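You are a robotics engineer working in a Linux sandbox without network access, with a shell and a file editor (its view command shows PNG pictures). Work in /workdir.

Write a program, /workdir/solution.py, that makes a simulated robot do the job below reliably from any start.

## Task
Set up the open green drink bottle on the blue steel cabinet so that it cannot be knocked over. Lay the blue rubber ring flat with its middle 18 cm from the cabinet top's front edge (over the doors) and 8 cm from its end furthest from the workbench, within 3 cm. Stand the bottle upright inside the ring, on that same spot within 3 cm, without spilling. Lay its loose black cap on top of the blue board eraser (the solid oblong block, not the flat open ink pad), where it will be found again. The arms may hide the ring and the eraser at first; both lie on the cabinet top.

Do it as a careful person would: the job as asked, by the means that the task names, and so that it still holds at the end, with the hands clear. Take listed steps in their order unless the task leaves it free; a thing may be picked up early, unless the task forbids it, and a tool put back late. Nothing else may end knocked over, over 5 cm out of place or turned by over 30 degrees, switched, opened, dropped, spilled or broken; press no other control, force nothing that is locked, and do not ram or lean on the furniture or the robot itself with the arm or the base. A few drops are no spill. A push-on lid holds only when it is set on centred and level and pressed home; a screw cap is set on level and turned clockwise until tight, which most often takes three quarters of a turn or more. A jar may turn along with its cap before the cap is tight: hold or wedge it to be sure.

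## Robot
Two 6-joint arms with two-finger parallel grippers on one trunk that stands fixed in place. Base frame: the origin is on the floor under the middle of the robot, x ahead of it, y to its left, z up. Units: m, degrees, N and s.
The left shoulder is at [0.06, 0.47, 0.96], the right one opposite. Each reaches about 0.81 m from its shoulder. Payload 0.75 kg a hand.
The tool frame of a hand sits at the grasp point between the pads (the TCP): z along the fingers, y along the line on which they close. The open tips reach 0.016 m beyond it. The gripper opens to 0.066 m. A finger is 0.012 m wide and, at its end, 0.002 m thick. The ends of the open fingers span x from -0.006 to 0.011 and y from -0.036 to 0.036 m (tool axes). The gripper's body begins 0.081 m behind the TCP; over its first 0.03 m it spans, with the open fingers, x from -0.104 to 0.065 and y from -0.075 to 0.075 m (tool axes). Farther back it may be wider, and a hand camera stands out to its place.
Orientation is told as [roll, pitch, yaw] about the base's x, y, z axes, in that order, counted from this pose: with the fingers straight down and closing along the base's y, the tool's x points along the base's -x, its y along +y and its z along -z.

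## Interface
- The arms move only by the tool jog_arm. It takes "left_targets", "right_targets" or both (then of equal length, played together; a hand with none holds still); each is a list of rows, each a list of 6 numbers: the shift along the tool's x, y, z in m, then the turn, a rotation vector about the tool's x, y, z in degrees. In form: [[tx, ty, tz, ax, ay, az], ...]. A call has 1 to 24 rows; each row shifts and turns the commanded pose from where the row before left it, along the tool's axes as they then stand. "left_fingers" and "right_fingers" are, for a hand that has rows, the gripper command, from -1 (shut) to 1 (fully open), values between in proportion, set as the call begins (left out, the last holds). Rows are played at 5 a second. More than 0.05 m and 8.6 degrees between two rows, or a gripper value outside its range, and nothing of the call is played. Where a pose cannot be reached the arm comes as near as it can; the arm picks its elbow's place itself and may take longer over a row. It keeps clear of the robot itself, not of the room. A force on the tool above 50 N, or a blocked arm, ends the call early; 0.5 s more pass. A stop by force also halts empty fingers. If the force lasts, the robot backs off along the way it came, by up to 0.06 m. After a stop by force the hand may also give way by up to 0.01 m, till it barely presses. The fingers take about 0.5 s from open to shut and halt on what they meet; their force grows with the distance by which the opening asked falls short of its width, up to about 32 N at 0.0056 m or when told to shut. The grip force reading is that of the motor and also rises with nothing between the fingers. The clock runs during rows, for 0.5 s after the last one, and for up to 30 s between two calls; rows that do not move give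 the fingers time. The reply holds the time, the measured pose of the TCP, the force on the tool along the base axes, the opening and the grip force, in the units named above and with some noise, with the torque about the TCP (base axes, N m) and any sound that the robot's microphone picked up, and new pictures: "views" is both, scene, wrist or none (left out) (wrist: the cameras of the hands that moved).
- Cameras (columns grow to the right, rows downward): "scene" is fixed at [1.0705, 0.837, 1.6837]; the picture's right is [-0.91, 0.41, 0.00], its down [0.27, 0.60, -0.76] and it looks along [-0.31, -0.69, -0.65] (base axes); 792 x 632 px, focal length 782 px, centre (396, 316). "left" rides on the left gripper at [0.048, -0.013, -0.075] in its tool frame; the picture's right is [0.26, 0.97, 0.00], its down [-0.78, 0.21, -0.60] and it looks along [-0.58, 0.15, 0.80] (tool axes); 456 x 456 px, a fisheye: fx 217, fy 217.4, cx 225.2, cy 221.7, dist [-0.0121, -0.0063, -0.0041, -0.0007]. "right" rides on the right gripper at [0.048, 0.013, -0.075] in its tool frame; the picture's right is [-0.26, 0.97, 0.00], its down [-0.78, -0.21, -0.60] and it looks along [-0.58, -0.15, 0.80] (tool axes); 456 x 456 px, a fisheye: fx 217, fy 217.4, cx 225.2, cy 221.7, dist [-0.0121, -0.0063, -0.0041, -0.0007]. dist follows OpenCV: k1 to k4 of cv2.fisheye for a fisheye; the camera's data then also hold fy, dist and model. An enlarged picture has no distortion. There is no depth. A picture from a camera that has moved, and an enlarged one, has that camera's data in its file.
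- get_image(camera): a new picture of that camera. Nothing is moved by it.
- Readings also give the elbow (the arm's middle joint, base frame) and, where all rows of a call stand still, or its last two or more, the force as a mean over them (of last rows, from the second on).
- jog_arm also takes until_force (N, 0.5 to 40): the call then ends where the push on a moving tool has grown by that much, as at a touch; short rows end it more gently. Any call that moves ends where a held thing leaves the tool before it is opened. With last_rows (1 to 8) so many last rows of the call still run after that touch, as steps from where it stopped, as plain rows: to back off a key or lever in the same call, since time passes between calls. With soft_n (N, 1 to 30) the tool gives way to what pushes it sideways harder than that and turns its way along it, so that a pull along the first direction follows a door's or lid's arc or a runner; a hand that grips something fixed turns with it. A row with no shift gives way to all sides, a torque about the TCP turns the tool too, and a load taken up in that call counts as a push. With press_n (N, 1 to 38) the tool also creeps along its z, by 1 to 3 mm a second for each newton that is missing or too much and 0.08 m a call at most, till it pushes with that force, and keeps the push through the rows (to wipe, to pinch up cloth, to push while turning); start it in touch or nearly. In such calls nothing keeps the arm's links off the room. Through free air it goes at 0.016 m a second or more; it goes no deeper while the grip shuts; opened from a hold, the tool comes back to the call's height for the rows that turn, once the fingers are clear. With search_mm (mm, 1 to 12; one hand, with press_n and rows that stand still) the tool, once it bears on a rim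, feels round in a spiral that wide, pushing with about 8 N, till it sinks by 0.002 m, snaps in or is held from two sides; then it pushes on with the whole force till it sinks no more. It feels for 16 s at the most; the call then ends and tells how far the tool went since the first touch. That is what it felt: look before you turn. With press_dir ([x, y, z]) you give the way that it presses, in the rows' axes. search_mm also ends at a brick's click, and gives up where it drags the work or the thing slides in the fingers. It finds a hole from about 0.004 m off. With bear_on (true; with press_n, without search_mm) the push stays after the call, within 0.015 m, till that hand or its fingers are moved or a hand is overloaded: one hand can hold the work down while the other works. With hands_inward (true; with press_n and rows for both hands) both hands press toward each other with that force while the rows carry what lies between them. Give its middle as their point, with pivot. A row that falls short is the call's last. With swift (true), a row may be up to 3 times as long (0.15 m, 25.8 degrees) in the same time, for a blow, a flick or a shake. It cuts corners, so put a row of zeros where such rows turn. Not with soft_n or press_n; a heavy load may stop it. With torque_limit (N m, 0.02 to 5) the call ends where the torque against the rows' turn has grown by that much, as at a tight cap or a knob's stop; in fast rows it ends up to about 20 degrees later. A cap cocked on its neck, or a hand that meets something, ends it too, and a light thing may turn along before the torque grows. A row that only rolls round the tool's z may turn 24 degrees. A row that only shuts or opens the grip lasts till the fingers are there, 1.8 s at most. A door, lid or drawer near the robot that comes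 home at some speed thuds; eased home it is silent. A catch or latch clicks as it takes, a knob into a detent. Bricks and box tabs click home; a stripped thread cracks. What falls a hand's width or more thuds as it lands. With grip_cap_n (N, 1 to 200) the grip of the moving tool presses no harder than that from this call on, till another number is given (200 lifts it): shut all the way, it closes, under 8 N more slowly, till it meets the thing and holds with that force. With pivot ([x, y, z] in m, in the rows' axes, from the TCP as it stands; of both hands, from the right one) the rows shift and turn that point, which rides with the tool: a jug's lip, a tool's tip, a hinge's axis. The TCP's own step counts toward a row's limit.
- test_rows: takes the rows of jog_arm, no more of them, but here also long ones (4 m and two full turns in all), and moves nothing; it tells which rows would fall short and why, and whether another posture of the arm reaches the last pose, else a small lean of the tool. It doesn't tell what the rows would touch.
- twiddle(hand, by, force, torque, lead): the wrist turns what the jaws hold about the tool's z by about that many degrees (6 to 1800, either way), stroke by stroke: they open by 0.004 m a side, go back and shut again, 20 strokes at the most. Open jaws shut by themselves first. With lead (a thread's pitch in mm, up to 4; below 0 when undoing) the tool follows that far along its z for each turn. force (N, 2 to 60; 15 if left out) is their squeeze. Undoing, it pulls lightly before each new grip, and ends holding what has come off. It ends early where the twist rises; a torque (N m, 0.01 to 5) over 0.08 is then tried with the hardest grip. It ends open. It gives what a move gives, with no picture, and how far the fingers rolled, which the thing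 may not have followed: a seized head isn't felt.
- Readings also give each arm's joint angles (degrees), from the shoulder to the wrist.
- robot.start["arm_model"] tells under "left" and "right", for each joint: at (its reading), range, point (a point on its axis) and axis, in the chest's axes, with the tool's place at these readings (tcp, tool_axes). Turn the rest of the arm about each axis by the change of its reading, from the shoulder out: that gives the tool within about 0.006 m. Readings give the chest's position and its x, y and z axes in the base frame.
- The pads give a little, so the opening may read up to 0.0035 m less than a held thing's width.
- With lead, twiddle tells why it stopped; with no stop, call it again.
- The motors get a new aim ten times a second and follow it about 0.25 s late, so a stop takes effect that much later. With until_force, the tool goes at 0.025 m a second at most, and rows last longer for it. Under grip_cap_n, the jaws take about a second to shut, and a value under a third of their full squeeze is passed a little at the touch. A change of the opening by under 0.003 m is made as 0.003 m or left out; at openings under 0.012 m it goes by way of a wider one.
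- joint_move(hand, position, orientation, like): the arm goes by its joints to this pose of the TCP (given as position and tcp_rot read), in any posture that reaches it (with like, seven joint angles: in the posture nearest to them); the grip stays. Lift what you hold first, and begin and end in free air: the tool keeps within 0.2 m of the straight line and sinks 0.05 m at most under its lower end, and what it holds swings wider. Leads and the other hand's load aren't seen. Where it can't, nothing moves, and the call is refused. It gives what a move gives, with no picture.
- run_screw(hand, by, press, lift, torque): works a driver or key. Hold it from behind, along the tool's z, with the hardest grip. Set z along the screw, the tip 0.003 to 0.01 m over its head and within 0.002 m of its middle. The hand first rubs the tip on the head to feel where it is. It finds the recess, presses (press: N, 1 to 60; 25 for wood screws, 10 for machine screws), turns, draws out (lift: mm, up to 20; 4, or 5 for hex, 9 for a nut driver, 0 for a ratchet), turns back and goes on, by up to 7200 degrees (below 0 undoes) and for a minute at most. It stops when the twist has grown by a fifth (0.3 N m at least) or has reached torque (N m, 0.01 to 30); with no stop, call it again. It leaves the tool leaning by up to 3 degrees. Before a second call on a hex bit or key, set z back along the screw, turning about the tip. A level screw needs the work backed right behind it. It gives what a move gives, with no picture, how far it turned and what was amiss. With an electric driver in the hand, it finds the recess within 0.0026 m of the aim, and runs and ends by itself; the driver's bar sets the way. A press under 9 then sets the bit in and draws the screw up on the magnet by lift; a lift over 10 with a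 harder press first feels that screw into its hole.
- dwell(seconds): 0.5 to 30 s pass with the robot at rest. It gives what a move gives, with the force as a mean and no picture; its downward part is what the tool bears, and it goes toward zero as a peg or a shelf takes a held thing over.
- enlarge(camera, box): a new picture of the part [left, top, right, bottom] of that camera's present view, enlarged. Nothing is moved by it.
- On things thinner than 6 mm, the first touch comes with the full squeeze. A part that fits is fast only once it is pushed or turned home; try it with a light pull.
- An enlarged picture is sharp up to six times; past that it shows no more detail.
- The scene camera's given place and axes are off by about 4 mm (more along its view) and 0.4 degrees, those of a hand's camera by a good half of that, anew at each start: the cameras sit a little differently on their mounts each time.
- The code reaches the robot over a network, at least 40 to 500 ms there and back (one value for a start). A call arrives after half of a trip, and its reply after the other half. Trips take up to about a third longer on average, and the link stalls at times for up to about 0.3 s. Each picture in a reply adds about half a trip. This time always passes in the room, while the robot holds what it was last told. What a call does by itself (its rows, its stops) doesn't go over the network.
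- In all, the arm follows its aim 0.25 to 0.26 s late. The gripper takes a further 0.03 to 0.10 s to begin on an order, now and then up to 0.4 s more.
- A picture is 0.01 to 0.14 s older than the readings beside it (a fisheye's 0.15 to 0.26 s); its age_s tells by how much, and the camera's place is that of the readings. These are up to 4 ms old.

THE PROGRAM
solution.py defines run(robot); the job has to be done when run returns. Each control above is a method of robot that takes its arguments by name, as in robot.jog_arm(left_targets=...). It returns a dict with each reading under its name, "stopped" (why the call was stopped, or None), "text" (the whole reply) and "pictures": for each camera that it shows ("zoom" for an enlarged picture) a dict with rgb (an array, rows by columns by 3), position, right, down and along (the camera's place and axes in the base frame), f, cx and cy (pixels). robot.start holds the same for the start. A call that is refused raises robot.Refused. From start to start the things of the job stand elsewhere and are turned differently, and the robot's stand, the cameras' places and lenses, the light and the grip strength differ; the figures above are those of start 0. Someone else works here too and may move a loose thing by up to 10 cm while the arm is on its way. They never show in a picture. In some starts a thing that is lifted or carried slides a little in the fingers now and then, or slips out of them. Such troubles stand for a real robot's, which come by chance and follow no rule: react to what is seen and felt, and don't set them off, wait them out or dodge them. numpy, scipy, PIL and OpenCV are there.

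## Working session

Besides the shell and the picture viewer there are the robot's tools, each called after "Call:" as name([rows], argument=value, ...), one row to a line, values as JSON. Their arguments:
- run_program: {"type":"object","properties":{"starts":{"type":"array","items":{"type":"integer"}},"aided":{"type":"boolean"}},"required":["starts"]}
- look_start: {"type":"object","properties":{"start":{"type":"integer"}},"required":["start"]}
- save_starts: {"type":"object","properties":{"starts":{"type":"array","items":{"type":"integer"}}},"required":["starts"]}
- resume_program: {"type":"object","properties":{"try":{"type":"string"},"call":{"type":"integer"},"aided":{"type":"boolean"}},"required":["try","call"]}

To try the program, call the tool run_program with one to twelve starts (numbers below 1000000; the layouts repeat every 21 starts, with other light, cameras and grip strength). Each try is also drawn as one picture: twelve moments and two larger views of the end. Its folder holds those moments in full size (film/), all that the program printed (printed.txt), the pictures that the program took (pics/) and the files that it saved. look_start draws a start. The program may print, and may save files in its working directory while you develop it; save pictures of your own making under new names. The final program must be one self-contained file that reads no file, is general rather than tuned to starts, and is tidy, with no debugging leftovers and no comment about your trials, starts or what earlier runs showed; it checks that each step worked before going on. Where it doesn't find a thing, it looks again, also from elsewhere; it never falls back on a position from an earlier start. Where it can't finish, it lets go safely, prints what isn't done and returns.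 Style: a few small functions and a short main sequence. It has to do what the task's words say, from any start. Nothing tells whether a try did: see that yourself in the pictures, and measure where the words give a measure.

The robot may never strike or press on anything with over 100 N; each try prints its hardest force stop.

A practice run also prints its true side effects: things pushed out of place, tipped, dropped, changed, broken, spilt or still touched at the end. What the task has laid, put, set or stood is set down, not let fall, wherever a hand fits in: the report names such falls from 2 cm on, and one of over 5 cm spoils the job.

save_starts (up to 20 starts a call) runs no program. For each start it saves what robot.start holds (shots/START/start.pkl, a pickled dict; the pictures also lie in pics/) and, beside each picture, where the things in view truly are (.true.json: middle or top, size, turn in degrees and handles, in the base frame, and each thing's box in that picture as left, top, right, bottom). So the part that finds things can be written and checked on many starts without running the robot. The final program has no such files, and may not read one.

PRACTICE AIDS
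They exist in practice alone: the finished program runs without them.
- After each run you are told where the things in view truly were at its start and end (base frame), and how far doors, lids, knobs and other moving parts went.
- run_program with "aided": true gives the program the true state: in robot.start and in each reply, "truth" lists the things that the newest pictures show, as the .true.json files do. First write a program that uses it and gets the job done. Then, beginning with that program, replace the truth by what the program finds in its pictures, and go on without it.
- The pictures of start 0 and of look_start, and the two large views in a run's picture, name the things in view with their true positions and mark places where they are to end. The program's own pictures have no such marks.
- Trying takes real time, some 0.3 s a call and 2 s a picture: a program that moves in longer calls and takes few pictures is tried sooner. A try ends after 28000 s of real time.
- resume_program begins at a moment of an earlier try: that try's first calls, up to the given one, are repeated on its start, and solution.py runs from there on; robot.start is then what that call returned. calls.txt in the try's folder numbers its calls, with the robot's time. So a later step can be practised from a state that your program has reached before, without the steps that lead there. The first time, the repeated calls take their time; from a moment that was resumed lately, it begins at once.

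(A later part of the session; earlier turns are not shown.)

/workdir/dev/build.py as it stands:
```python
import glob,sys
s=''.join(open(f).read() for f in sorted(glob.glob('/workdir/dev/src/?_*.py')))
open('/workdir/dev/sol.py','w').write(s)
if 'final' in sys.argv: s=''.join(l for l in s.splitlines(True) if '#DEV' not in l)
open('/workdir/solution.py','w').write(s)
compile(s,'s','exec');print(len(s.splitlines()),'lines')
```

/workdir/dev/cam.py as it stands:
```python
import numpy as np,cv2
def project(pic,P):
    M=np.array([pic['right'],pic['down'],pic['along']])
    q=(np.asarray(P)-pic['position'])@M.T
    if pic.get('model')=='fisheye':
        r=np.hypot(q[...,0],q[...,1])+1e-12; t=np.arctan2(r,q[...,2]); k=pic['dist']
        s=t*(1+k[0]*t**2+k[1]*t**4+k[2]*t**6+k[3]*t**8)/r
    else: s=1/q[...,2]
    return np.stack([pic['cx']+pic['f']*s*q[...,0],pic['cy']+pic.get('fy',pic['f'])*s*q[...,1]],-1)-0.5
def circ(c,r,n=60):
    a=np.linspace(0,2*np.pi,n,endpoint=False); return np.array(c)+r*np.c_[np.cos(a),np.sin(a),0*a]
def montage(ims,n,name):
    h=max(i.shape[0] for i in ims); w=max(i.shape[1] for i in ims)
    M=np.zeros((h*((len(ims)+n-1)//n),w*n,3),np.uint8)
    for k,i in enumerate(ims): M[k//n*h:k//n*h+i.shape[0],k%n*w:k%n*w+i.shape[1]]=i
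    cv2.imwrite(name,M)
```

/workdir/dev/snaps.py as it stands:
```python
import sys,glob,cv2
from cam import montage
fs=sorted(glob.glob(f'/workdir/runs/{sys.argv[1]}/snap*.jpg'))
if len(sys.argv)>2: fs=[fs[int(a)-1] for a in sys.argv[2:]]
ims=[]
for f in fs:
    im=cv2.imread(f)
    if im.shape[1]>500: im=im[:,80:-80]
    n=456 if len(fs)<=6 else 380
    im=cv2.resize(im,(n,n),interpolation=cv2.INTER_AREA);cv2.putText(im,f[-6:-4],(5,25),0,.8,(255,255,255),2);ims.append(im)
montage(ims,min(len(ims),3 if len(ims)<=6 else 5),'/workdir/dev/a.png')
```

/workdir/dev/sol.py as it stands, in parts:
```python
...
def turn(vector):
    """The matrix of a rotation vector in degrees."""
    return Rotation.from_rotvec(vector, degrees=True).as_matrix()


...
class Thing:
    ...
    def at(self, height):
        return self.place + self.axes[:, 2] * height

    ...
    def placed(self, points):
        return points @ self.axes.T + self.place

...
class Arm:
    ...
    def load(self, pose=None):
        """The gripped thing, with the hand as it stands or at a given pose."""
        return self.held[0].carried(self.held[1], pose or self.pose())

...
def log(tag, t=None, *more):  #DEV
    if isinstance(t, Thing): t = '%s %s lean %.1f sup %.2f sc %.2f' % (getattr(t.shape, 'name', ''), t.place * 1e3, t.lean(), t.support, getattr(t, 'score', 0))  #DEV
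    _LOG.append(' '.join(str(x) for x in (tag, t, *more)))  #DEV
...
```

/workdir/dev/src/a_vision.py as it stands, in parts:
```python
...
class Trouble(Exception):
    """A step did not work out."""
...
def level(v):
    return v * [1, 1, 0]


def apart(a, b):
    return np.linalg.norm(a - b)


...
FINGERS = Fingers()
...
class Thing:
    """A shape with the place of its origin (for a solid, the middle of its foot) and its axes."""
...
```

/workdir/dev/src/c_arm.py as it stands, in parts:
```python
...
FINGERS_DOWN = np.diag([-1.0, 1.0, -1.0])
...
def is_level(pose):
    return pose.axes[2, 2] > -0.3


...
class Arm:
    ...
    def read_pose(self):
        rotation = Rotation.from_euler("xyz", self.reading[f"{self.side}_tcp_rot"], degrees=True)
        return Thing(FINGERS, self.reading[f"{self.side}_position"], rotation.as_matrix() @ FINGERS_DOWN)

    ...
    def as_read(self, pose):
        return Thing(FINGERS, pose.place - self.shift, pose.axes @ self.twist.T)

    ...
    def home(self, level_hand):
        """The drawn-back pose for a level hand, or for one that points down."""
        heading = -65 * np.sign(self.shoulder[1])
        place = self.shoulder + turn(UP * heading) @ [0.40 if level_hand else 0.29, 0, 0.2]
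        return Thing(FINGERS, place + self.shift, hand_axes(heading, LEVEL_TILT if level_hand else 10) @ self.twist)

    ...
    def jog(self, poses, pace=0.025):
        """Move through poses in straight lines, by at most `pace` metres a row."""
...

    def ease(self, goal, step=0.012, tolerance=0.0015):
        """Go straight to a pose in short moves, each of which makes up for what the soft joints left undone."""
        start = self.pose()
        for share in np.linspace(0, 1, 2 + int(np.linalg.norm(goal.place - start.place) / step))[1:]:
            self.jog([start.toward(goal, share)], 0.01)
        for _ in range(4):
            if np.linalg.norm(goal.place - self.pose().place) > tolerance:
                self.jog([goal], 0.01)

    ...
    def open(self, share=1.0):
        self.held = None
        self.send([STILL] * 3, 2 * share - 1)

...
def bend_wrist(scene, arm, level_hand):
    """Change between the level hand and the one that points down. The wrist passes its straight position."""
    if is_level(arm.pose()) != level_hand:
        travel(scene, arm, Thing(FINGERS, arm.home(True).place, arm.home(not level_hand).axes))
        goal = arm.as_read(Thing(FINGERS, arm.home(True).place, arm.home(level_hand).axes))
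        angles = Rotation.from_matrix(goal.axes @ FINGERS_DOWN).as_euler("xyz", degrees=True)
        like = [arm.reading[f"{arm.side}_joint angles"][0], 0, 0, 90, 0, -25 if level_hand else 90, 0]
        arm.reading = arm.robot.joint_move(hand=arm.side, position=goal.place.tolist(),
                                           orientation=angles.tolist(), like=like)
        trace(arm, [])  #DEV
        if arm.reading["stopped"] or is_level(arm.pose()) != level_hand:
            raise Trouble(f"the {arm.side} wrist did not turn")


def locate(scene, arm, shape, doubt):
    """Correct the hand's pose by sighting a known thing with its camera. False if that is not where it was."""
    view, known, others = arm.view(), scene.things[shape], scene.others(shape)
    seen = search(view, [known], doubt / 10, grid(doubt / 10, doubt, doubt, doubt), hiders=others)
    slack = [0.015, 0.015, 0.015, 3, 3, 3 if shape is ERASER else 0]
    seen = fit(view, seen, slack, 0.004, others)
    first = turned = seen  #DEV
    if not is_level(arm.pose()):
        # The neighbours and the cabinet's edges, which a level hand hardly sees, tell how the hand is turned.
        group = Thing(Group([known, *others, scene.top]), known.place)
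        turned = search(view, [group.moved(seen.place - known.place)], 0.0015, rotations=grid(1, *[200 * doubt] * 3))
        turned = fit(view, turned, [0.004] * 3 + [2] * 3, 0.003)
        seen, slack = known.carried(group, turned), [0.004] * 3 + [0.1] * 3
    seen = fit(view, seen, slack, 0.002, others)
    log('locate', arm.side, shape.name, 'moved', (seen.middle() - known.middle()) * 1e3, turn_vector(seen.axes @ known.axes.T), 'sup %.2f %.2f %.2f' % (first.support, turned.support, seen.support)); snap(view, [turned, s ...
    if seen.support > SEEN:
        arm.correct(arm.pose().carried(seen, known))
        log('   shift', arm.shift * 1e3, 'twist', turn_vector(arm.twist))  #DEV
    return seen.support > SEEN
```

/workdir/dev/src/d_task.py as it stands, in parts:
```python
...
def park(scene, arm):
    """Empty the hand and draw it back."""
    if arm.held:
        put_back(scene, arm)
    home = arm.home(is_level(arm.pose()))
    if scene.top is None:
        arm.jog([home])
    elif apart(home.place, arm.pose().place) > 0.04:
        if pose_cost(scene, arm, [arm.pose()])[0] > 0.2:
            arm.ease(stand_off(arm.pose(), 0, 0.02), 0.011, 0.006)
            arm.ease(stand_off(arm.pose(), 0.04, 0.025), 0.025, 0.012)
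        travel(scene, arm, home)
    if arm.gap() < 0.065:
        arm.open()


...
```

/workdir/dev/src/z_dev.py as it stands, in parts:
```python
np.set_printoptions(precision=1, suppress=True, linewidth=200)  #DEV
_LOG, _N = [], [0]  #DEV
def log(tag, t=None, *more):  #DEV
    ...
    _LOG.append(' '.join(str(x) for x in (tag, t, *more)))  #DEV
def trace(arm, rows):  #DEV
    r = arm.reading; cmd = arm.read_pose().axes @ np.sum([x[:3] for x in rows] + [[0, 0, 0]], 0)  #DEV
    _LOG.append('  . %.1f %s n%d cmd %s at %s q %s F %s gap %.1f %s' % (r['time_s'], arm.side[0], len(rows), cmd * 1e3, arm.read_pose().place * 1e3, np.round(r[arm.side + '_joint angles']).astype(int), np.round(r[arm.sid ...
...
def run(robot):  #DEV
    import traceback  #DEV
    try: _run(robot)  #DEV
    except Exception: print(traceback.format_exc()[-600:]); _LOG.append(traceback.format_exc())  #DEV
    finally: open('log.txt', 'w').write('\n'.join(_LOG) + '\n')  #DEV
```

Call:
run_program(starts=[1,2,3,4,5,6], aided=true)

```text
start 1: the program ran to its end; ended at 56 s after 62 calls; force stops 0; side effects: none; picture: runs/009_start1/film.png
truly, at the start (base frame, m): ball ring middle [0.652, -0.019, 0.905], turned 142.0 degrees; steel cabinet top top [0.768, 0.271, 0.894], turned -128.0 degrees; drink bottle middle [0.428, 0.119, 0.988], turned 119.0 degrees; lid middle [0.495, 0.218, 0.902], turned 142.0 degrees; board eraser middle [0.691, 0.183, 0.909], turned -45.0 degrees
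truly, at the end (base frame, m): ball ring middle [0.724, 0.045, 0.905], turned 142.0 degrees; steel cabinet top top [0.768, 0.271, 0.894], turned -128.0 degrees; drink bottle middle [0.428, 0.119, 0.988], turned 119.0 degrees; lid middle [0.495, 0.218, 0.902], turned 142.0 degrees; board eraser middle [0.691, 0.183, 0.909], turned -45.0 degrees
Trouble: the ring is no longer where it was
Trouble: the ring cannot be reached
Trouble: the ring cannot be reached
Trouble: the ring cannot be reached
Trouble: the ring cannot be reached
Trouble: the ring cannot be reached
Trouble: the ring cannot be reached
Trouble: the ring cannot be reached
Not done: laying the ring on its spot; standing the bottle in the ring; laying the cap on the eraser

start 2: the program ran to its end; ended at 238 s after 192 calls; force stops 0; side effects: none; picture: runs/009_start2/film.png
truly, at the start (base frame, m): ball ring middle [0.634, -0.192, 0.911], turned 131.0 degrees; steel cabinet top top [0.802, 0.072, 0.9], turned -139.0 degrees; drink bottle middle [0.458, 0.003, 0.994], turned -85.0 degrees; lid middle [0.524, 0.071, 0.908], turned 131.0 degrees; board eraser middle [0.65, 0.108, 0.915], turned 128.0 degrees
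truly, at the end (base frame, m): ball ring middle [0.565, -0.091, 0.911], turned 152.0 degrees; steel cabinet top top [0.802, 0.072, 0.9], turned -139.0 degrees; drink bottle middle [0.567, -0.091, 0.994], turned -99.0 degrees; lid middle [0.649, 0.107, 0.938], turned 142.0 degrees; board eraser middle [0.646, 0.11, 0.915], turned 128.0 degrees
Done.

start 3: the program ran to its end; ended at 226 s after 180 calls; force stops 0; side effects: none; picture: runs/009_start3/film.png
truly, at the start (base frame, m): ball ring middle [0.626, -0.149, 0.914], turned -37.0 degrees; steel cabinet top top [0.781, 0.108, 0.903], turned -137.0 degrees; drink bottle middle [0.409, 0.015, 0.997], turned 153.0 degrees; lid middle [0.503, 0.098, 0.911], turned 133.0 degrees; board eraser middle [0.67, 0.032, 0.918], turned -1.0 degrees
truly, at the end (base frame, m): ball ring middle [0.544, -0.057, 0.914], turned -17.0 degrees; steel cabinet top top [0.781, 0.108, 0.903], turned -137.0 degrees; drink bottle middle [0.546, -0.059, 0.997], turned 137.0 degrees; lid middle [0.667, 0.036, 0.941], turned 153.0 degrees; board eraser middle [0.67, 0.032, 0.918], turned -1.0 degrees
truly, parts that move: right steel cabinet door turns from 0 (shut) to 105 (open) degrees: 0 at the start, 0 to 0 on the way, 0 at the end
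Done.

start 4: the program ran to its end; ended at 195 s after 183 calls; force stops 0; side effects: none; picture: runs/009_start4/film.png
truly, at the start (base frame, m): ball ring middle [0.645, -0.146, 0.907], turned 136.0 degrees; steel cabinet top top [0.796, 0.093, 0.896], turned -139.0 degrees; drink bottle middle [0.429, 0.012, 0.99], turned -167.0 degrees; lid middle [0.518, 0.092, 0.904], turned 131.0 degrees; board eraser middle [0.691, 0.047, 0.911], turned 72.0 degrees
truly, at the end (base frame, m): ball ring middle [0.553, -0.063, 0.907], turned 156.0 degrees; steel cabinet top top [0.796, 0.093, 0.896], turned -139.0 degrees; drink bottle middle [0.553, -0.062, 0.99], turned 180.0 degrees; lid middle [0.679, 0.05, 0.934], turned 121.0 degrees; board eraser middle [0.689, 0.047, 0.911], turned 72.0 degrees
Done.

start 5: the program ran to its end; ended at 245 s after 234 calls; force stops 0; side effects: none; picture: runs/009_start5/film.png
truly, at the start (base frame, m): ball ring middle [0.623, -0.053, 0.913], turned -118.0 degrees; steel cabinet top top [0.719, 0.231, 0.902], turned -129.0 degrees; drink bottle middle [0.368, 0.087, 0.996], turned -80.0 degrees; lid middle [0.446, 0.18, 0.91], turned 141.0 degrees; board eraser middle [0.632, 0.172, 0.917], turned -91.0 degrees
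truly, at the end (base frame, m): ball ring middle [0.506, 0.033, 0.913], turned -85.0 degrees; steel cabinet top top [0.719, 0.231, 0.902], turned -129.0 degrees; drink bottle middle [0.507, 0.036, 0.996], turned -96.0 degrees; lid middle [0.635, 0.17, 0.94], turned 146.0 degrees; board eraser middle [0.633, 0.172, 0.917], turned -91.0 degrees
Done.

start 6: the program ran to its end; ended at 231 s after 193 calls; force stops 0; side effects: none; picture: runs/009_start6/film.png
truly, at the start (base frame, m): ball ring middle [0.662, -0.118, 0.919], turned 52.0 degrees; steel cabinet top top [0.793, 0.159, 0.908], turned -134.0 degrees; drink bottle middle [0.45, 0.081, 1.002], turned 139.0 degrees; lid middle [0.517, 0.135, 0.916], turned 136.0 degrees; board eraser middle [0.726, 0.157, 0.923], turned -11.0 degrees
truly, at the end (base frame, m): ball ring middle [0.562, -0.024, 0.919], turned 80.0 degrees; steel cabinet top top [0.793, 0.159, 0.908], turned -134.0 degrees; drink bottle middle [0.562, -0.022, 1.002], turned 125.0 degrees; lid middle [0.724, 0.16, 0.946], turned 161.0 degrees; board eraser middle [0.724, 0.157, 0.923], turned -12.0 degrees
truly, parts that move: right steel cabinet door turns from 0 (shut) to 105 (open) degrees: 0 at the start, 0 to 0 on the way, 0 at the end
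Done.
```

```bash
cd /workdir/dev && python3 rep.py 009; cat > tail.sh <<'EOF'
#!/bin/bash
# usage: tail.sh run pattern count
grep -v '   snap' /workdir/runs/$1/log.txt | sed -E 's/ +/ /g; s/\[ /[/g; s/ F \[[^]]*\]//' | grep -m1 -A$3 -E "$2" | cut -c1-150
EOF
chmod +x tail.sh; ./tail.sh 009_start4 '^gap 0.05[6-9]' 40; python3 snaps.py 009_start4 13 14 15 16 17 18
```

```text
1 | G21 R27 b83 c12 e57 r6 | plan r0.13 l4.87 l4.87 l4.87 l4.87 l4.87 l4.88 l4.87 | worst 0.00 | gap  | sh 0 tw 0.0 | lean 0.0 | the ring is no longer where it was | the ring cannot be reached | the ring cannot be reached
2 | B84 C85 E85 G62 R85 b89 c24 e42 h85 r69 | plan r0.01 l0.00 | worst 0.02 | gap 22 52 59 | sh 29 tw 6.0 | lean 1.5
3 | B83 C73 E85 G64 R80 b78 c23 e58 h67 r69 | plan r0.01 l0.50 | worst 0.39 | gap 23 51 58 | sh 18 tw 3.5 | lean 2.4
4 | B81 C57 E73 G71 R84 b94 c14 e66 h88 r77 | plan r0.01 l0.64 | worst 0.68 | gap 23 52 58 | sh 17 tw 3.0 | lean 0.7
5 | B86 C84 E63 G49 R78 b66 c20 e47 h77 r67 | plan r0.02 l0.00 l0.00 | worst 0.16 | gap 21 51 59 59 | sh 26 tw 5.7 | lean 2.2
6 | B87 C72 E79 G55 R81 b67 c20 e73 h80 r57 | plan r0.01 l0.22 | worst 0.09 | gap 22 51 59 | sh 42 tw 4.3 | lean 1.5
gap 0.0582
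 . 162.2 l n2 cmd [-0.8 0.4 9. ] at [518.5 94.8 915.7] q [45 27 0 99 -92 18 106] gap 58.2 
 . 163.4 l n3 cmd [-1.5 0.3 18.3] at [516.4 96.9 919.7] q [45 26 0 99 -86 18 100] gap 58.2 
 . 164.6 l n3 cmd [0.1 -1.3 14.3] at [517.2 95. 934.3] q [45 25 0 99 -88 18 101] gap 58.2 
travel left [-215.2 185.5 37.9] [-215.2 185.5 37.9] [-130.3 106.3 73.4] [-130.3 106.3 73.4] worst 0.15
 . 167.9 l n12 cmd [114.8 -12.7 37.3] at [630.5 91.5 992. ] q [34 36 0 69 0 16 3] gap 58.2 
check eraser [686.6 46.2 907. ] lean 0.3 sup 0.67 sc 0.49 [0. -0. -0.]
locate left eraser moved [-2.6 -4.1 -4.4] [0.1 0. -1.3] sup 0.81 0.71 0.73
 shift [-7.6 0.2 15.2] twist [-0.3 0.4 2. ]
travel left [-129.4 109.5 100.3] [-129.4 109.5 100.3] [-112.3 37.6 71.6] [-112.3 37.6 71.6] worst 0.68
 . 171.6 l n9 cmd [59.3 -43.1 -30. ] at [693.2 48. 963.4] q [34 63 0 22 1 38 1] gap 58.2 
 . 172.6 l n2 cmd [-2.8 0.4 -6. ] at [691.9 49.2 944. ] q [34 62 0 28 1 34 1] gap 58.2 
 . 173.8 l n3 cmd [-1.3 -0.8 13.3] at [690.3 48.9 944.2] q [34 62 0 28 2 35 0] gap 58.2 
 . 175.0 l n3 cmd [0.2 -0.6 13.1] at [689.9 49.4 949.6] q [34 61 0 27 1 35 0] gap 58.2 
 . 175.9 l n2 cmd [0.5 -0.9 7.8] at [690.5 48.1 960. ] q [34 60 0 28 1 34 1] gap 58.2 
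 . 176.9 l n2 cmd [0. 0.1 -6.3] at [690.8 48.1 957. ] q [34 60 0 29 2 33 1] gap 58.2 
 . 177.9 l n2 cmd [-0.3 0.4 -9.7] at [690.7 48.5 953.9] q [34 60 0 29 1 33 1] gap 58.2 
 . 178.9 l n2 cmd [-0.2 -0.1 -6.6] at [690.7 48.2 949.7] q [34 60 0 30 1 32 1] gap 58.2 
 . 179.9 l n2 cmd [-0.2 0.2 -3. ] at [689.1 47.4 948.7] q [34 60 0 30 2 32 0] gap 58.2 
 . 180.9 l n2 cmd [1.4 1. -3. ] at [691.7 48.6 962.6] q [34 60 0 28 1 34 1] gap 58.2 
 truth ring [-285.7 41.7 11. ] t0 ttle [-285.1 42.4 94. ] t0 lid [-108.6 32.1 57. ] t2 aser [-110.9 35.5 15. ] t0
 . 182.5 l n3 cmd [0. 0. 0.] at [692.2 48.4 963.7] q [34 60 0 28 0 34 1] gap 66.0 
 . 183.7 l n3 cmd [0.1 -0. 10. ] at [691.4 49. 967.9] q [34 60 0 27 0 35 1] gap 66.0 
 . 184.9 l n3 cmd [0.7 -0.5 15.8] at [692.1 48.5 988.4] q [34 61 0 21 1 39 1] gap 66.0 
 . 186.3 l n4 cmd [-16.2 10.8 13.3] at [676.7 58.5 971.8] q [34 53 0 39 1 31 1] gap 66.0 
 . 188.1 l n6 cmd [-18.7 12.8 41.1] at [658.1 71. 1014.8] q [34 43 0 50 1 28 1] gap 66.0 
travel left [-122.2 75.9 123.1] [-122.2 75.9 123.1] [-391.9 490.9 267.4] [-391.9 490.9 267.4] worst 0.00
 . 193.5 l n24 cmd [-369.1 159.9 300.6] at [176.1 210.1 1158.1] q [68 -19 0 91 -3 97 2] gap 66.0 
find bottle [548.6 -64.7 907.9] lean 0.3 sup 0.94 sc 0.58 [-287.7 40.6 0. ]
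find eraser [685.1 46.1 907. ] lean 0.3 sup 0.79 sc 0.37 [-112. 34.4 -0. ]
find ring [548.4 -65.1 907.9] lean 0.3 sup 0.79 sc 0.31 [-288.1 40.4 -0. ]
find cap [675.6 48.5 937. ] lean 0.3 sup 0.80 sc 0.44 [-117.7 42.4 30. ]
 truth ring [-285.7 41.7 11. ] t0 ttle [-285.1 42.4 94. ] t0 lid [-116.5 44.3 38. ] t0 aser [-110.9 35.5 15. ] t0
```

View /workdir/dev/a.png

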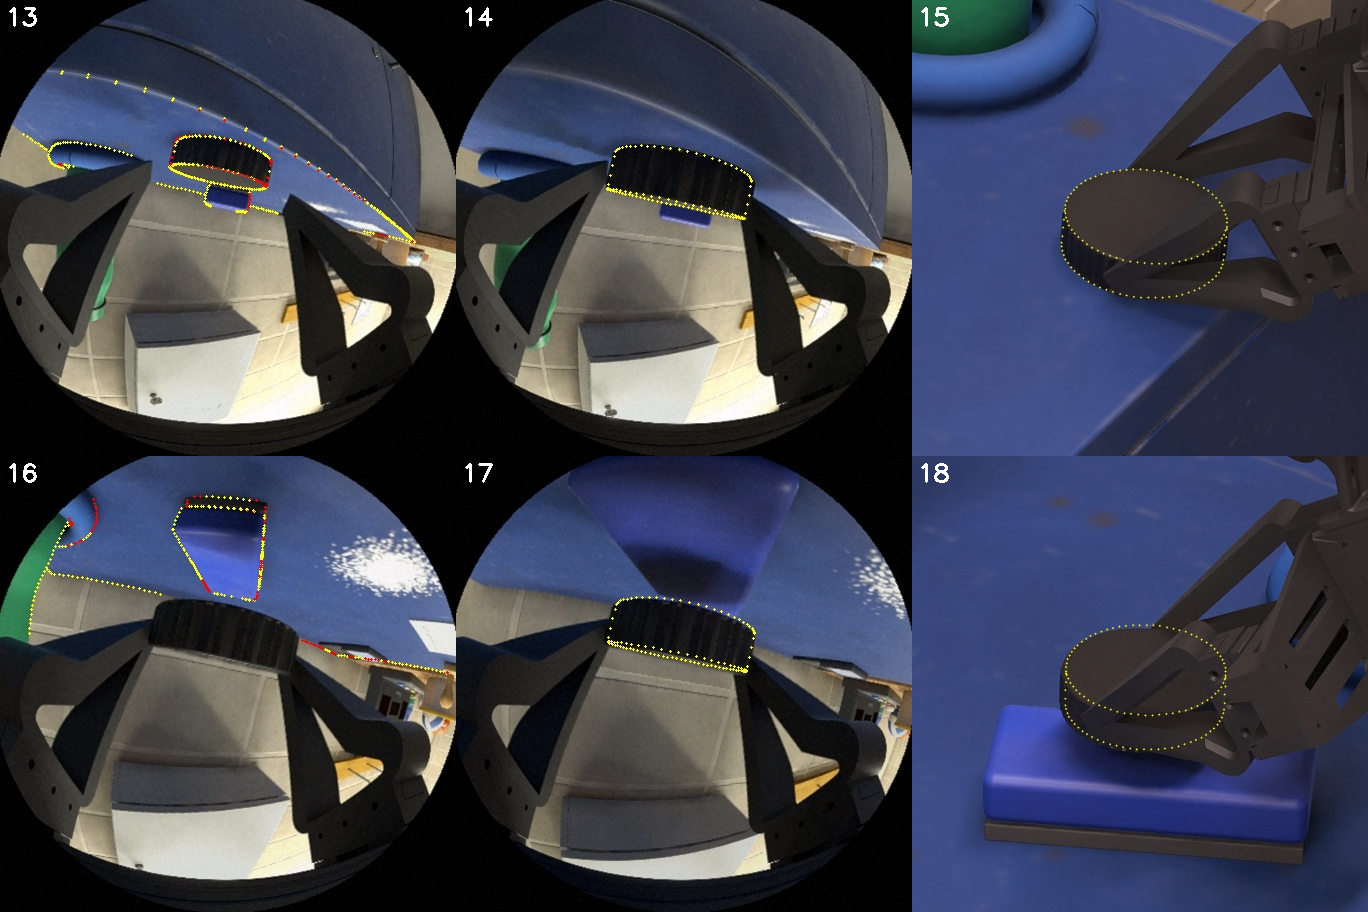

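```bash
cd /workdir/dev && python3 - <<'EOF'
s=open('src/z_dev.py').read()
s=s.replace("_LOG, _N = [], [0]","_LOG, _N, _T = [], [0], []")
s=s.replace("def trace(arm, rows):  #DEV\n","def trace(arm, rows, goal=None):  #DEV\n    _T.append((arm.side, rows, goal, {k: v for k, v in arm.reading.items() if k.startswith(arm.side) or k in ('time_s', 'text')}, arm.held[0].shape.name if arm.held else None))  #DEV\n")
s=s.replace("finally: open(","finally: __import__('pickle').dump(_T, open('trace.pkl', 'wb')); open(")
open('src/z_dev.py','w').write(s)
s=open('src/c_arm.py').read()
a=s.index("        goal = arm.as_read(Thing(FINGERS, arm.home(True).place, arm.home(level_hand).axes))");b=s.index('def locate(')
s=s[:a]+"        arm.swing(Thing(FINGERS, arm.home(True).place, arm.home(level_hand).axes))\n\n\n"+s[b:]
s=s.replace('''    def ease(self''','''    def swing(self, pose):
        """Go to a pose in line with the arm by its joints, so that the wrist may pass its straight position."""
        goal = self.as_read(pose)
        angles = Rotation.from_matrix(goal.axes @ FINGERS_DOWN).as_euler("xyz", degrees=True)
        like = [self.reading[f"{self.side}_joint angles"][0], 0, 0, 90, 0, -25 if is_level(pose) else 90, 0]
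        self.reading = self.robot.joint_move(hand=self.side, position=goal.place.tolist(),
                                             orientation=angles.tolist(), like=like)
        trace(self, [], (goal.place, goal.axes))  #DEV
        if self.reading["stopped"] or apart(self.read_pose().place, goal.place) > 0.04:
            raise Trouble(f"the {self.side} arm did not get to its pose")

    def ease(self''')
open('src/c_arm.py','w').write(s)
s=open('src/d_task.py').read()
s=s.replace("arm.jog([home])","arm.swing(home)")
open('src/d_task.py','w').write(s)
EOF
python3 build.py; ./tail.sh 009_start5 '^locate left eraser' 32 | cut -c1-125
```

```text
952 lines
locate left eraser moved [6.1 -1.9 -13.6] [-3.7 4.9 -2.7] sup 0.58 0.49 0.63
 shift [-16.5 -1.3 1.7] twist [-5.3 -2.2 -0.1]
travel left [-132.7 106.9 103.1] [-132.7 106.9 103.1] [-100.8 30.3 73.2] [-100.8 30.3 73.2] worst 0.16
 . 161.3 l n9 cmd [77.2 -25.1 -34.2] at [646.6 174.9 966.1] q [25 50 0 34 7 69 -5] gap 58.7 
 . 162.2 l n2 cmd [-0.7 0.6 -4.7] at [646.1 174.9 955.5] q [25 50 0 36 7 68 -5] gap 58.7 
 . 163.2 l n2 cmd [-0.2 0.6 5.9] at [647.3 175. 955.4] q [25 50 0 36 7 67 -6] gap 58.7 
 . 164.2 l n2 cmd [-1.4 0.5 6. ] at [646. 176.1 955.2] q [25 49 0 37 7 67 -6] gap 58.7 
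 . 165.1 l n2 cmd [-0. -0.6 6.2] at [646. 176.1 955.3] q [25 49 0 37 7 67 -6] gap 58.7 
 . 166.1 l n2 cmd [-0.1 -0.6 6.1] at [646.2 177.8 957.3] q [25 49 0 37 7 67 -5] gap 58.7 
 . 167.1 l n2 cmd [-0.2 -2.4 -5.9] at [645.6 175.8 955.3] q [25 48 0 39 7 65 -6] gap 58.7 
 . 168.1 l n2 cmd [0.4 -0.3 -3.9] at [646.1 175.1 957.1] q [25 48 0 39 7 65 -6] gap 58.7 
 . 169.1 l n2 cmd [-0.1 0.4 -5.7] at [646.6 175.5 957.2] q [25 48 0 39 7 65 -6] gap 58.7 
 . 170.2 l n2 cmd [-0.7 -0. -5.8] at [646.1 175.5 956.2] q [25 48 0 39 7 65 -6] gap 58.7 
 . 171.2 l n2 cmd [-0.2 -0. -4.8] at [646.2 174.5 954.8] q [25 48 0 40 7 65 -6] gap 58.7 
 . 172.2 l n2 cmd [-0.3 1. -3. ] at [645.2 176.4 955.8] q [25 48 0 39 7 66 -5] gap 58.7 
 truth ring [-287.9 40.9 11. ] t0 ttle [-285. 42. 94.] t0 lid [-86.5 22.6 42. ] t6 aser [-100. 29.7 15. ] t0
 . 174.7 l n3 cmd [0. 0. 0.] at [645.4 176.9 953.2] q [25 48 0 40 7 65 -5] gap 65.9 
 . 175.9 l n3 cmd [-0. 0. 10.] at [645.1 176.6 967. ] q [25 48 0 36 7 68 -5] gap 65.9 
 . 176.9 l n2 cmd [0.3 0.3 6.2] at [645.6 176.5 972.5] q [25 49 0 34 7 69 -5] gap 65.9 
 . 178.3 l n4 cmd [-17.4 8.8 13.3] at [627.3 184.6 962.3] q [25 44 0 46 7 66 -5] gap 65.9 
 . 180.0 l n6 cmd [-18.1 10.5 34.7] at [610.3 193.7 998.7] q [24 36 0 54 7 63 -6] gap 65.9 
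travel left [-108.7 69.5 104.7] [-108.7 69.5 104.7] [-364.6 411.6 268. ] [-364.6 411.6 268. ] worst 0.00
 . 185.3 l n22 cmd [-393.2 115. 192.3] at [175.5 209.4 1160.4] q [68 -18 0 90 -2 97 2] gap 65.9 
find bottle [505. 37.6 894.6] lean 0.4 sup 0.74 sc 0.55 [-285.6 42.1 0. ]
find eraser [631.3 174.5 895.9] lean 0.4 sup 0.82 sc 0.28 [-99.8 29.1 0. ]
find ring [503.6 35.5 894.6] lean 0.4 sup 0.73 sc 0.34 [-288.1 41.8 0. ]
find cap [645.1 180.8 925.9] lean 0.4 sup 0.80 sc 0.36 [-86.1 22.3 30. ]
 truth ring [-287.9 40.9 11. ] t0 ttle [-285. 42. 94.] t0 lid [-86.5 22.6 38. ] t0 aser [-100. 29.7 15. ] t0
plan cap left 0.00 [36. -0. 0.] [36. 0. 0.]
travel left [-367.2 418.4 268.5] [-367.2 418.4 268.5] [-96.8 73. 110.8] [-96.8 73. 110.8] worst 0.00
 . 191.8 l n22 cmd [430.3 105.4 -128.8] at [611.4 203.9 1006.9] q [23 30 0 63 10 54 -9] gap 65.9 
 . 192.8 l n2 cmd [3.5 1.3 -2. ] at [616.2 206.1 1006.3] q [23 31 0 62 9 54 -8] gap 65.9 
check cap [645.1 180.7 925.9] lean 0.4 sup 0.75 sc 0.44 [0. -0. -0.]
```

Call:
run_program(starts=[4,7,8,9], aided=true)

```text
start 4: the program ran to its end; ended at 192 s after 181 calls; force stops 0; side effects: none; picture: runs/010_start4/film.png
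truly, at the start (base frame, m): ball ring middle [0.645, -0.146, 0.907], turned 136.0 degrees; steel cabinet top top [0.796, 0.093, 0.896], turned -139.0 degrees; drink bottle middle [0.429, 0.012, 0.99], turned -167.0 degrees; lid middle [0.518, 0.092, 0.904], turned 131.0 degrees; board eraser middle [0.691, 0.047, 0.911], turned 72.0 degrees
truly, at the end (base frame, m): ball ring middle [0.556, -0.062, 0.907], turned 147.0 degrees; steel cabinet top top [0.796, 0.093, 0.896], turned -139.0 degrees; drink bottle middle [0.556, -0.059, 0.99], turned -179.0 degrees; lid middle [0.692, 0.044, 0.934], turned 150.0 degrees; board eraser middle [0.691, 0.048, 0.911], turned 72.0 degrees
Done.

start 7: the program ran to its end; ended at 214 s after 191 calls; force stops 0; side effects: none; picture: runs/010_start7/film.png
truly, at the start (base frame, m): ball ring middle [0.628, -0.092, 0.911], turned -131.0 degrees; steel cabinet top top [0.813, 0.154, 0.9], turned -139.0 degrees; drink bottle middle [0.456, 0.085, 0.994], turned 117.0 degrees; lid middle [0.535, 0.154, 0.908], turned 131.0 degrees; board eraser middle [0.682, 0.088, 0.915], turned 97.0 degrees
truly, at the end (base frame, m): ball ring middle [0.57, -0.006, 0.911], turned -123.0 degrees; steel cabinet top top [0.813, 0.154, 0.9], turned -139.0 degrees; drink bottle middle [0.571, -0.003, 0.994], turned 104.0 degrees; lid middle [0.681, 0.088, 0.938], turned 113.0 degrees; board eraser middle [0.682, 0.088, 0.915], turned 97.0 degrees
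Trouble: the ring is no longer where it was
Done.

start 8: the program ran to its end; ended at 43 s after 39 calls; force stops 0; side effects: none; picture: runs/010_start8/film.png
truly, at the start (base frame, m): ball ring middle [0.641, -0.095, 0.909], turned 130.0 degrees; steel cabinet top top [0.813, 0.166, 0.899], turned -140.0 degrees; drink bottle middle [0.462, 0.097, 0.992], turned -173.0 degrees; lid middle [0.536, 0.169, 0.906], turned 130.0 degrees; board eraser middle [0.695, 0.077, 0.913], turned -119.0 degrees
truly, at the end (base frame, m): ball ring middle [0.641, -0.095, 0.909], turned 130.0 degrees; steel cabinet top top [0.813, 0.166, 0.899], turned -140.0 degrees; drink bottle middle [0.462, 0.097, 0.992], turned -173.0 degrees; lid middle [0.536, 0.169, 0.906], turned 130.0 degrees; board eraser middle [0.695, 0.077, 0.913], turned -119.0 degrees
Trouble: the eraser is not to be seen
Trouble: the eraser is not to be seen
Trouble: the eraser is not to be seen
Trouble: the eraser is not to be seen
Trouble: the eraser is not to be seen
Trouble: the eraser is not to be seen
Trouble: the eraser is not to be seen
Trouble: the eraser is not to be seen
Not done: laying the ring on its spot; standing the bottle in the ring; laying the cap on the eraser

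start 9: the program ran to its end; ended at 229 s after 186 calls; force stops 0; side effects: none; picture: runs/010_start9/film.png
truly, at the start (base frame, m): ball ring middle [0.661, -0.117, 0.907], turned -130.0 degrees; steel cabinet top top [0.797, 0.186, 0.896], turned -131.0 degrees; drink bottle middle [0.46, 0.07, 0.99], turned 109.0 degrees; lid middle [0.522, 0.145, 0.904], turned 139.0 degrees; board eraser middle [0.68, 0.092, 0.911], turned 106.0 degrees
truly, at the end (base frame, m): ball ring middle [0.581, -0.009, 0.907], turned -107.0 degrees; steel cabinet top top [0.797, 0.186, 0.896], turned -131.0 degrees; drink bottle middle [0.582, -0.009, 0.99], turned 97.0 degrees; lid middle [0.678, 0.093, 0.934], turned 138.0 degrees; board eraser middle [0.681, 0.093, 0.911], turned 106.0 degrees
Done.
```

```bash
cd /workdir/dev && cat > jm.py <<'EOF'
from sol import *
import pickle,sys
import matplotlib; matplotlib.use('Agg'); import matplotlib.pyplot as plt
EOF
python3 jm.py 2>&1 | tail -1; cat > jm.py <<'EOF'
from sol import *
import pickle,sys
L1,L2,L3=0.30585,0.3,0.1997
Z2X=np.array([[0,0,1.],[0,1,0],[-1,0,0]])
def ik(p,sh,sign):
    w=p.at(-L3)-sh;d=np.linalg.norm(w);h=np.arctan2(w[1],w[0]);e=np.arcsin(w[2]/d)
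    a=np.arccos(min(1,(d*d+L1*L1-L2*L2)/(2*d*L1)));b=np.arccos(min(1,(d*d+L2*L2-L1*L1)/(2*d*L2)))
    F=Rotation.from_euler('ZY',[h,b-e]).as_matrix()
    r,be,s=Rotation.from_matrix(F.T@p.axes@Z2X.T).as_euler('XYX',degrees=True)
    if sign<0:r,be,s=(r)%360-180,-be,(s)%360-180
    return np.r_[np.degrees([h,np.pi/2-e-a,a+b]),r,be,s]
def tracks(run):
    T=pickle.load(open(f'/workdir/runs/{run}/trace.pkl','rb'));out={}
    for side in('right','left'):
        sh=np.array([.06,.47 if side=='left' else -.47,.96]);rec=[]
        for sd,rows,goal,r,held in T:
            if sd!=side:continue
            if goal is not None:c=Thing(None,*goal)
            for row in rows:c=Thing(None,c.placed(np.array(row[:3])),c.axes@turn(row[3:]))
            q=np.array(r[side+'_joint angles'])[[0,1,3,4,5,6]]
            m=Thing(None,r[side+'_position'],Rotation.from_euler('xyz',r[side+'_tcp_rot'],degrees=True).as_matrix()@FINGERS_DOWN)
            rec.append((ik(c,sh,q[4]),ik(m,sh,q[4]),q,held,r['time_s'],c,m))
        out[side]=rec
    return out
if __name__=='__main__':
    im=np.full((900,1500,3),255,np.uint8)
    for k,run in enumerate(sys.argv[1:]):
        tk=tracks(run);rec=tk['right']+tk['left']
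        C,M,Q=(np.array([r[i] for r in rec]) for i in range(3));print(np.abs(np.abs(M)-np.abs(Q)).max(0))
        for j in range(6):
            y0=75+150*j;cv2.line(im,(500*k,y0),(500*k+490,y0),(200,200,200))
            for g in(-1,1):cv2.line(im,(500*k,y0+g*30),(500*k+490,y0+g*30),(235,235,235))
            for i in range(1,len(C)):
                d=M[i,j]-M[i-1,j];col=(0,0,255) if d>.15 else (255,0,0) if d<-.15 else (0,160,0)
                cv2.circle(im,(500*k+int(i*490/len(C)),int(y0-30*np.clip(C[i,j]-M[i,j],-2.5,2.5))),3 if rec[i][3]=='bottle' else 2,col,-1)
    cv2.imwrite('a.png',im)
EOF
python3 jm.py 010_start4 010_start7 010_start9
```

```text
ModuleNotFoundError: No module named 'matplotlib'
[ 0.1 11.3 11.4  0.5  0.2  0.4]
[ 0.1 11.3 11.4  0.5  0.2  0.5]
[ 0.1 11.3 11.4  0.4  0.2  0.3]
```

View /workdir/dev/a.png

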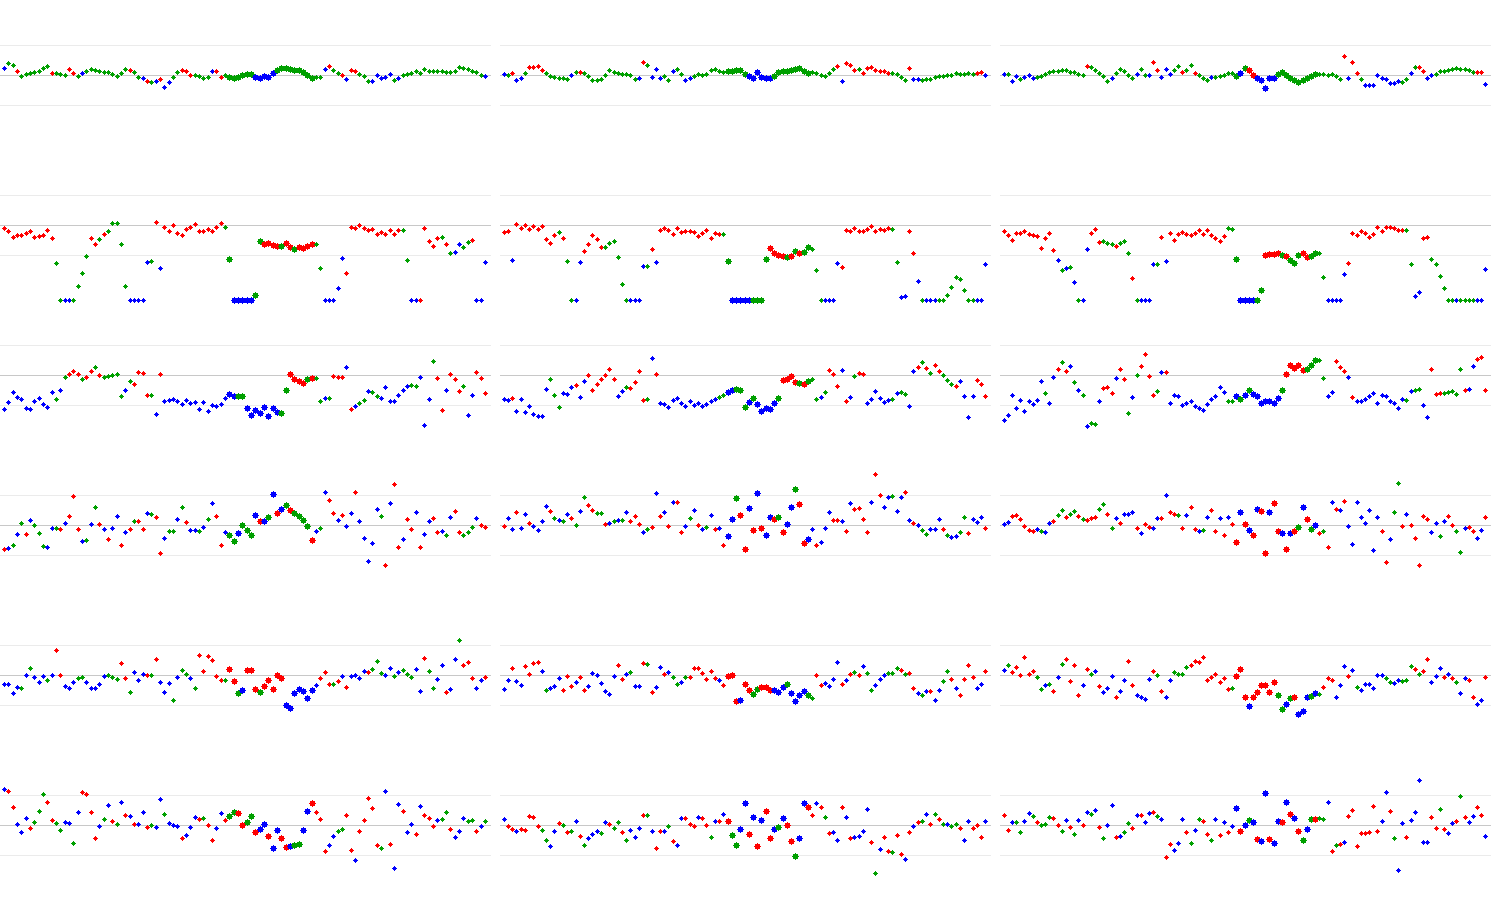

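```bash
cd /workdir/dev && cat > jm2.py <<'EOF'
from jm import *
np.set_printoptions(precision=2)
for run in sys.argv[1:]:
  tk=tracks(run)
  for side,rec in tk.items():
    C,M=(np.array([r[i] for r in rec]) for i in range(2));B=np.array([r[3]=='bottle' for r in rec])
    sh=np.array([.06,.47 if side=='left' else -.47,.96]);R=np.array([np.linalg.norm(level(r[6].at(-.1)-sh)) for r in rec])
    d=np.r_[np.zeros((1,6)),np.diff(M,axis=0)];L=C-M;o=f'{run[4:]} {side[0]}'
    for j,n in((1,'S'),(2,'E')):
        for b in (False,True):
            up=(d[:,j]<-.5)&(B==b);dn=(d[:,j]>.5)&(B==b)
            if not up.any():continue
            o+=f' |{n}{"b"*b} dn {np.median(L[dn,j]):.2f}±{L[dn,j].std():.2f} up '+' '.join('%.2f'%np.median(L[m,j]) if m.any() else '-' for lo,hi in((0,.35),(.35,.47),(.47,.58),(.58,.8)) for m in [up&(R>lo)&(R<hi)])
    print(o)
print(pickle.load(open(f'/workdir/runs/{run}/trace.pkl','rb'))[10][3]['text'])
EOF
python3 jm2.py 010_start4 010_start7 010_start9; grep -E "^(find|check|locate|TROU|   truth)" ../runs/010_start7/log.txt | sed -E 's/ +/ /g' | head -14 | cut -c1-130; grep eraser ../runs/010_start8/log.txt | head -3; ls ../runs/010_start8/pics | head -12 | xargs
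```

```text
start4 r |S dn -0.22±0.17 up -1.24 - -2.72 -3.13 |Sb dn -0.66±0.03 up - - -3.15 - |E dn -0.01±0.22 up - -0.90 -0.92 -0.99 |Eb dn -0.15±0.00 up - - -1.24 -
start4 l |S dn -0.18±0.65 up -1.24 - -2.61 -3.18 |E dn -0.15±0.46 up - -1.04 -0.79 -0.68
start7 r |S dn -0.23±0.20 up -1.27 - -2.81 -2.92 |Sb dn -0.97±0.10 up - - - -3.73 |E dn -0.14±0.35 up - -0.95 -0.94 -0.79 |Eb dn -0.20±0.04 up - - - -1.14
start7 l |S dn -0.19±0.21 up -1.32 - -2.40 -2.91 |E dn -0.08±0.40 up - - -0.83 -0.71
start9 r |S dn -0.33±0.16 up -1.32 - -2.72 -3.02 |Sb dn -1.00±0.03 up - - -3.54 - |E dn 0.11±0.39 up - -0.70 -0.97 -0.84 |Eb dn 0.16±0.15 up - - -0.79 -0.90
start9 l |S dn -0.21±0.12 up -1.50 - -2.31 -3.27 |E dn -0.52±0.52 up - -0.76 -0.88 -0.75
time_s: 33.2
left_position: [0.1845, 0.2037, 1.1525]
left_tcp_rot: [0.0, -8.6, -64.7]
left_force: [6.4, -9.0, 10.1]
left_moment: [0.29, 0.19, 0.02]
left_finger_gap: 0.066
left_grip_force: 0.1
left_joint angles: [65.0, -15.7, 0.0, 89.2, 0.0, 98.0, 0.2]
left_elbow: [0.05, 0.4909, 1.2651]
right_position: [0.6716, -0.1687, 0.9329]
right_tcp_rot: [2.6, -40.3, 17.0]
right_force: [-22.9, -12.4, -2.2]
right_moment: [0.17, -0.18, 0.0]
right_finger_gap: 0.066
right_grip_force: 0.0
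right_joint angles: [27.4, 45.6, 0.0, 52.4, -6.2, 42.0, 12.6]
right_elbow: [0.287, -0.352, 1.1268]
right joints allow a turn about the tool's z of: [160.0, -180.0]
chest position: [-0.0001, -0.0001, 0.9599]
chest axes: [[1.0, 0.0, 0.0], [0.0, 1.0, 0.0], [0.0, 0.0, 1.0]]
find bottle [477.5 81.3 891.2] lean 0.5 sup 0.92 sc 0.59 [-314.6 181.3 -0. ]
find bottle [475.9 79.2 890.1] lean 0.4 sup 0.94 sc 0.63 [-316.1 181.3 -0. ]
find eraser [702.4 83.9 892.2] lean 0.5 sup 0.54 sc 0.37 [-142.9 35.3 0. ]
find ring [649.7 -97.4 891.3] lean 0.5 sup 0.87 sc 0.57 [-302.2 -66.1 -0. ]
find cap [702.3 115.1 922.3] lean 0.5 sup 0.11 sc 0.01 [-122.1 58.6 30. ]
find cap [555. 149. 891.] lean 0.5 sup 0.88 sc 0.50 [-210.6 181.4 -0. ]
 truth ring [-301. -64.3 11. ] t0 ttle [-314.7 182.1 94. ] t0 lid [-209.8 182.4 8. ] t0 aser [-142.2 36.1 15. ] t0
check ring [649.6 -97.4 891.3] lean 0.5 sup 0.88 sc 0.59 [-0.1 -0. 0. ]
locate right ring moved [-13.3 5.3 -0.9] [ 7.8 -0.4 0.1] sup 0.56 0.54 0.40
TROUBLE the ring is no longer where it was
find bottle [475.9 79.2 890.1] lean 0.4 sup 0.94 sc 0.62 [-316.1 181.3 -0. ]
find eraser [702.3 83.9 892.2] lean 0.5 sup 0.55 sc 0.53 [-142.9 35.3 0. ]
find ring [649.6 -97.4 891.3] lean 0.5 sup 0.89 sc 0.60 [-302.3 -66. -0. ]
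find cap [555. 149. 891.] lean 0.5 sup 0.87 sc 0.53 [-210.6 181.4 -0. ]
find eraser [701.   70.7 887.4] lean 0.4 sup 0.48 sc 0.43 [-162.1    3.4    0. ]
TROUBLE the eraser is not to be seen
find eraser [701.   70.7 887.4] lean 0.4 sup 0.48 sc 0.44 [-162.2    3.4    0. ]
000_left.json 000_left.png 000_right.json 000_right.png 000_scene.json 000_scene.png 003_scene.json 003_scene.png 004_scene.json 004_scene.png 005_zoom.json 005_zoom.png
```

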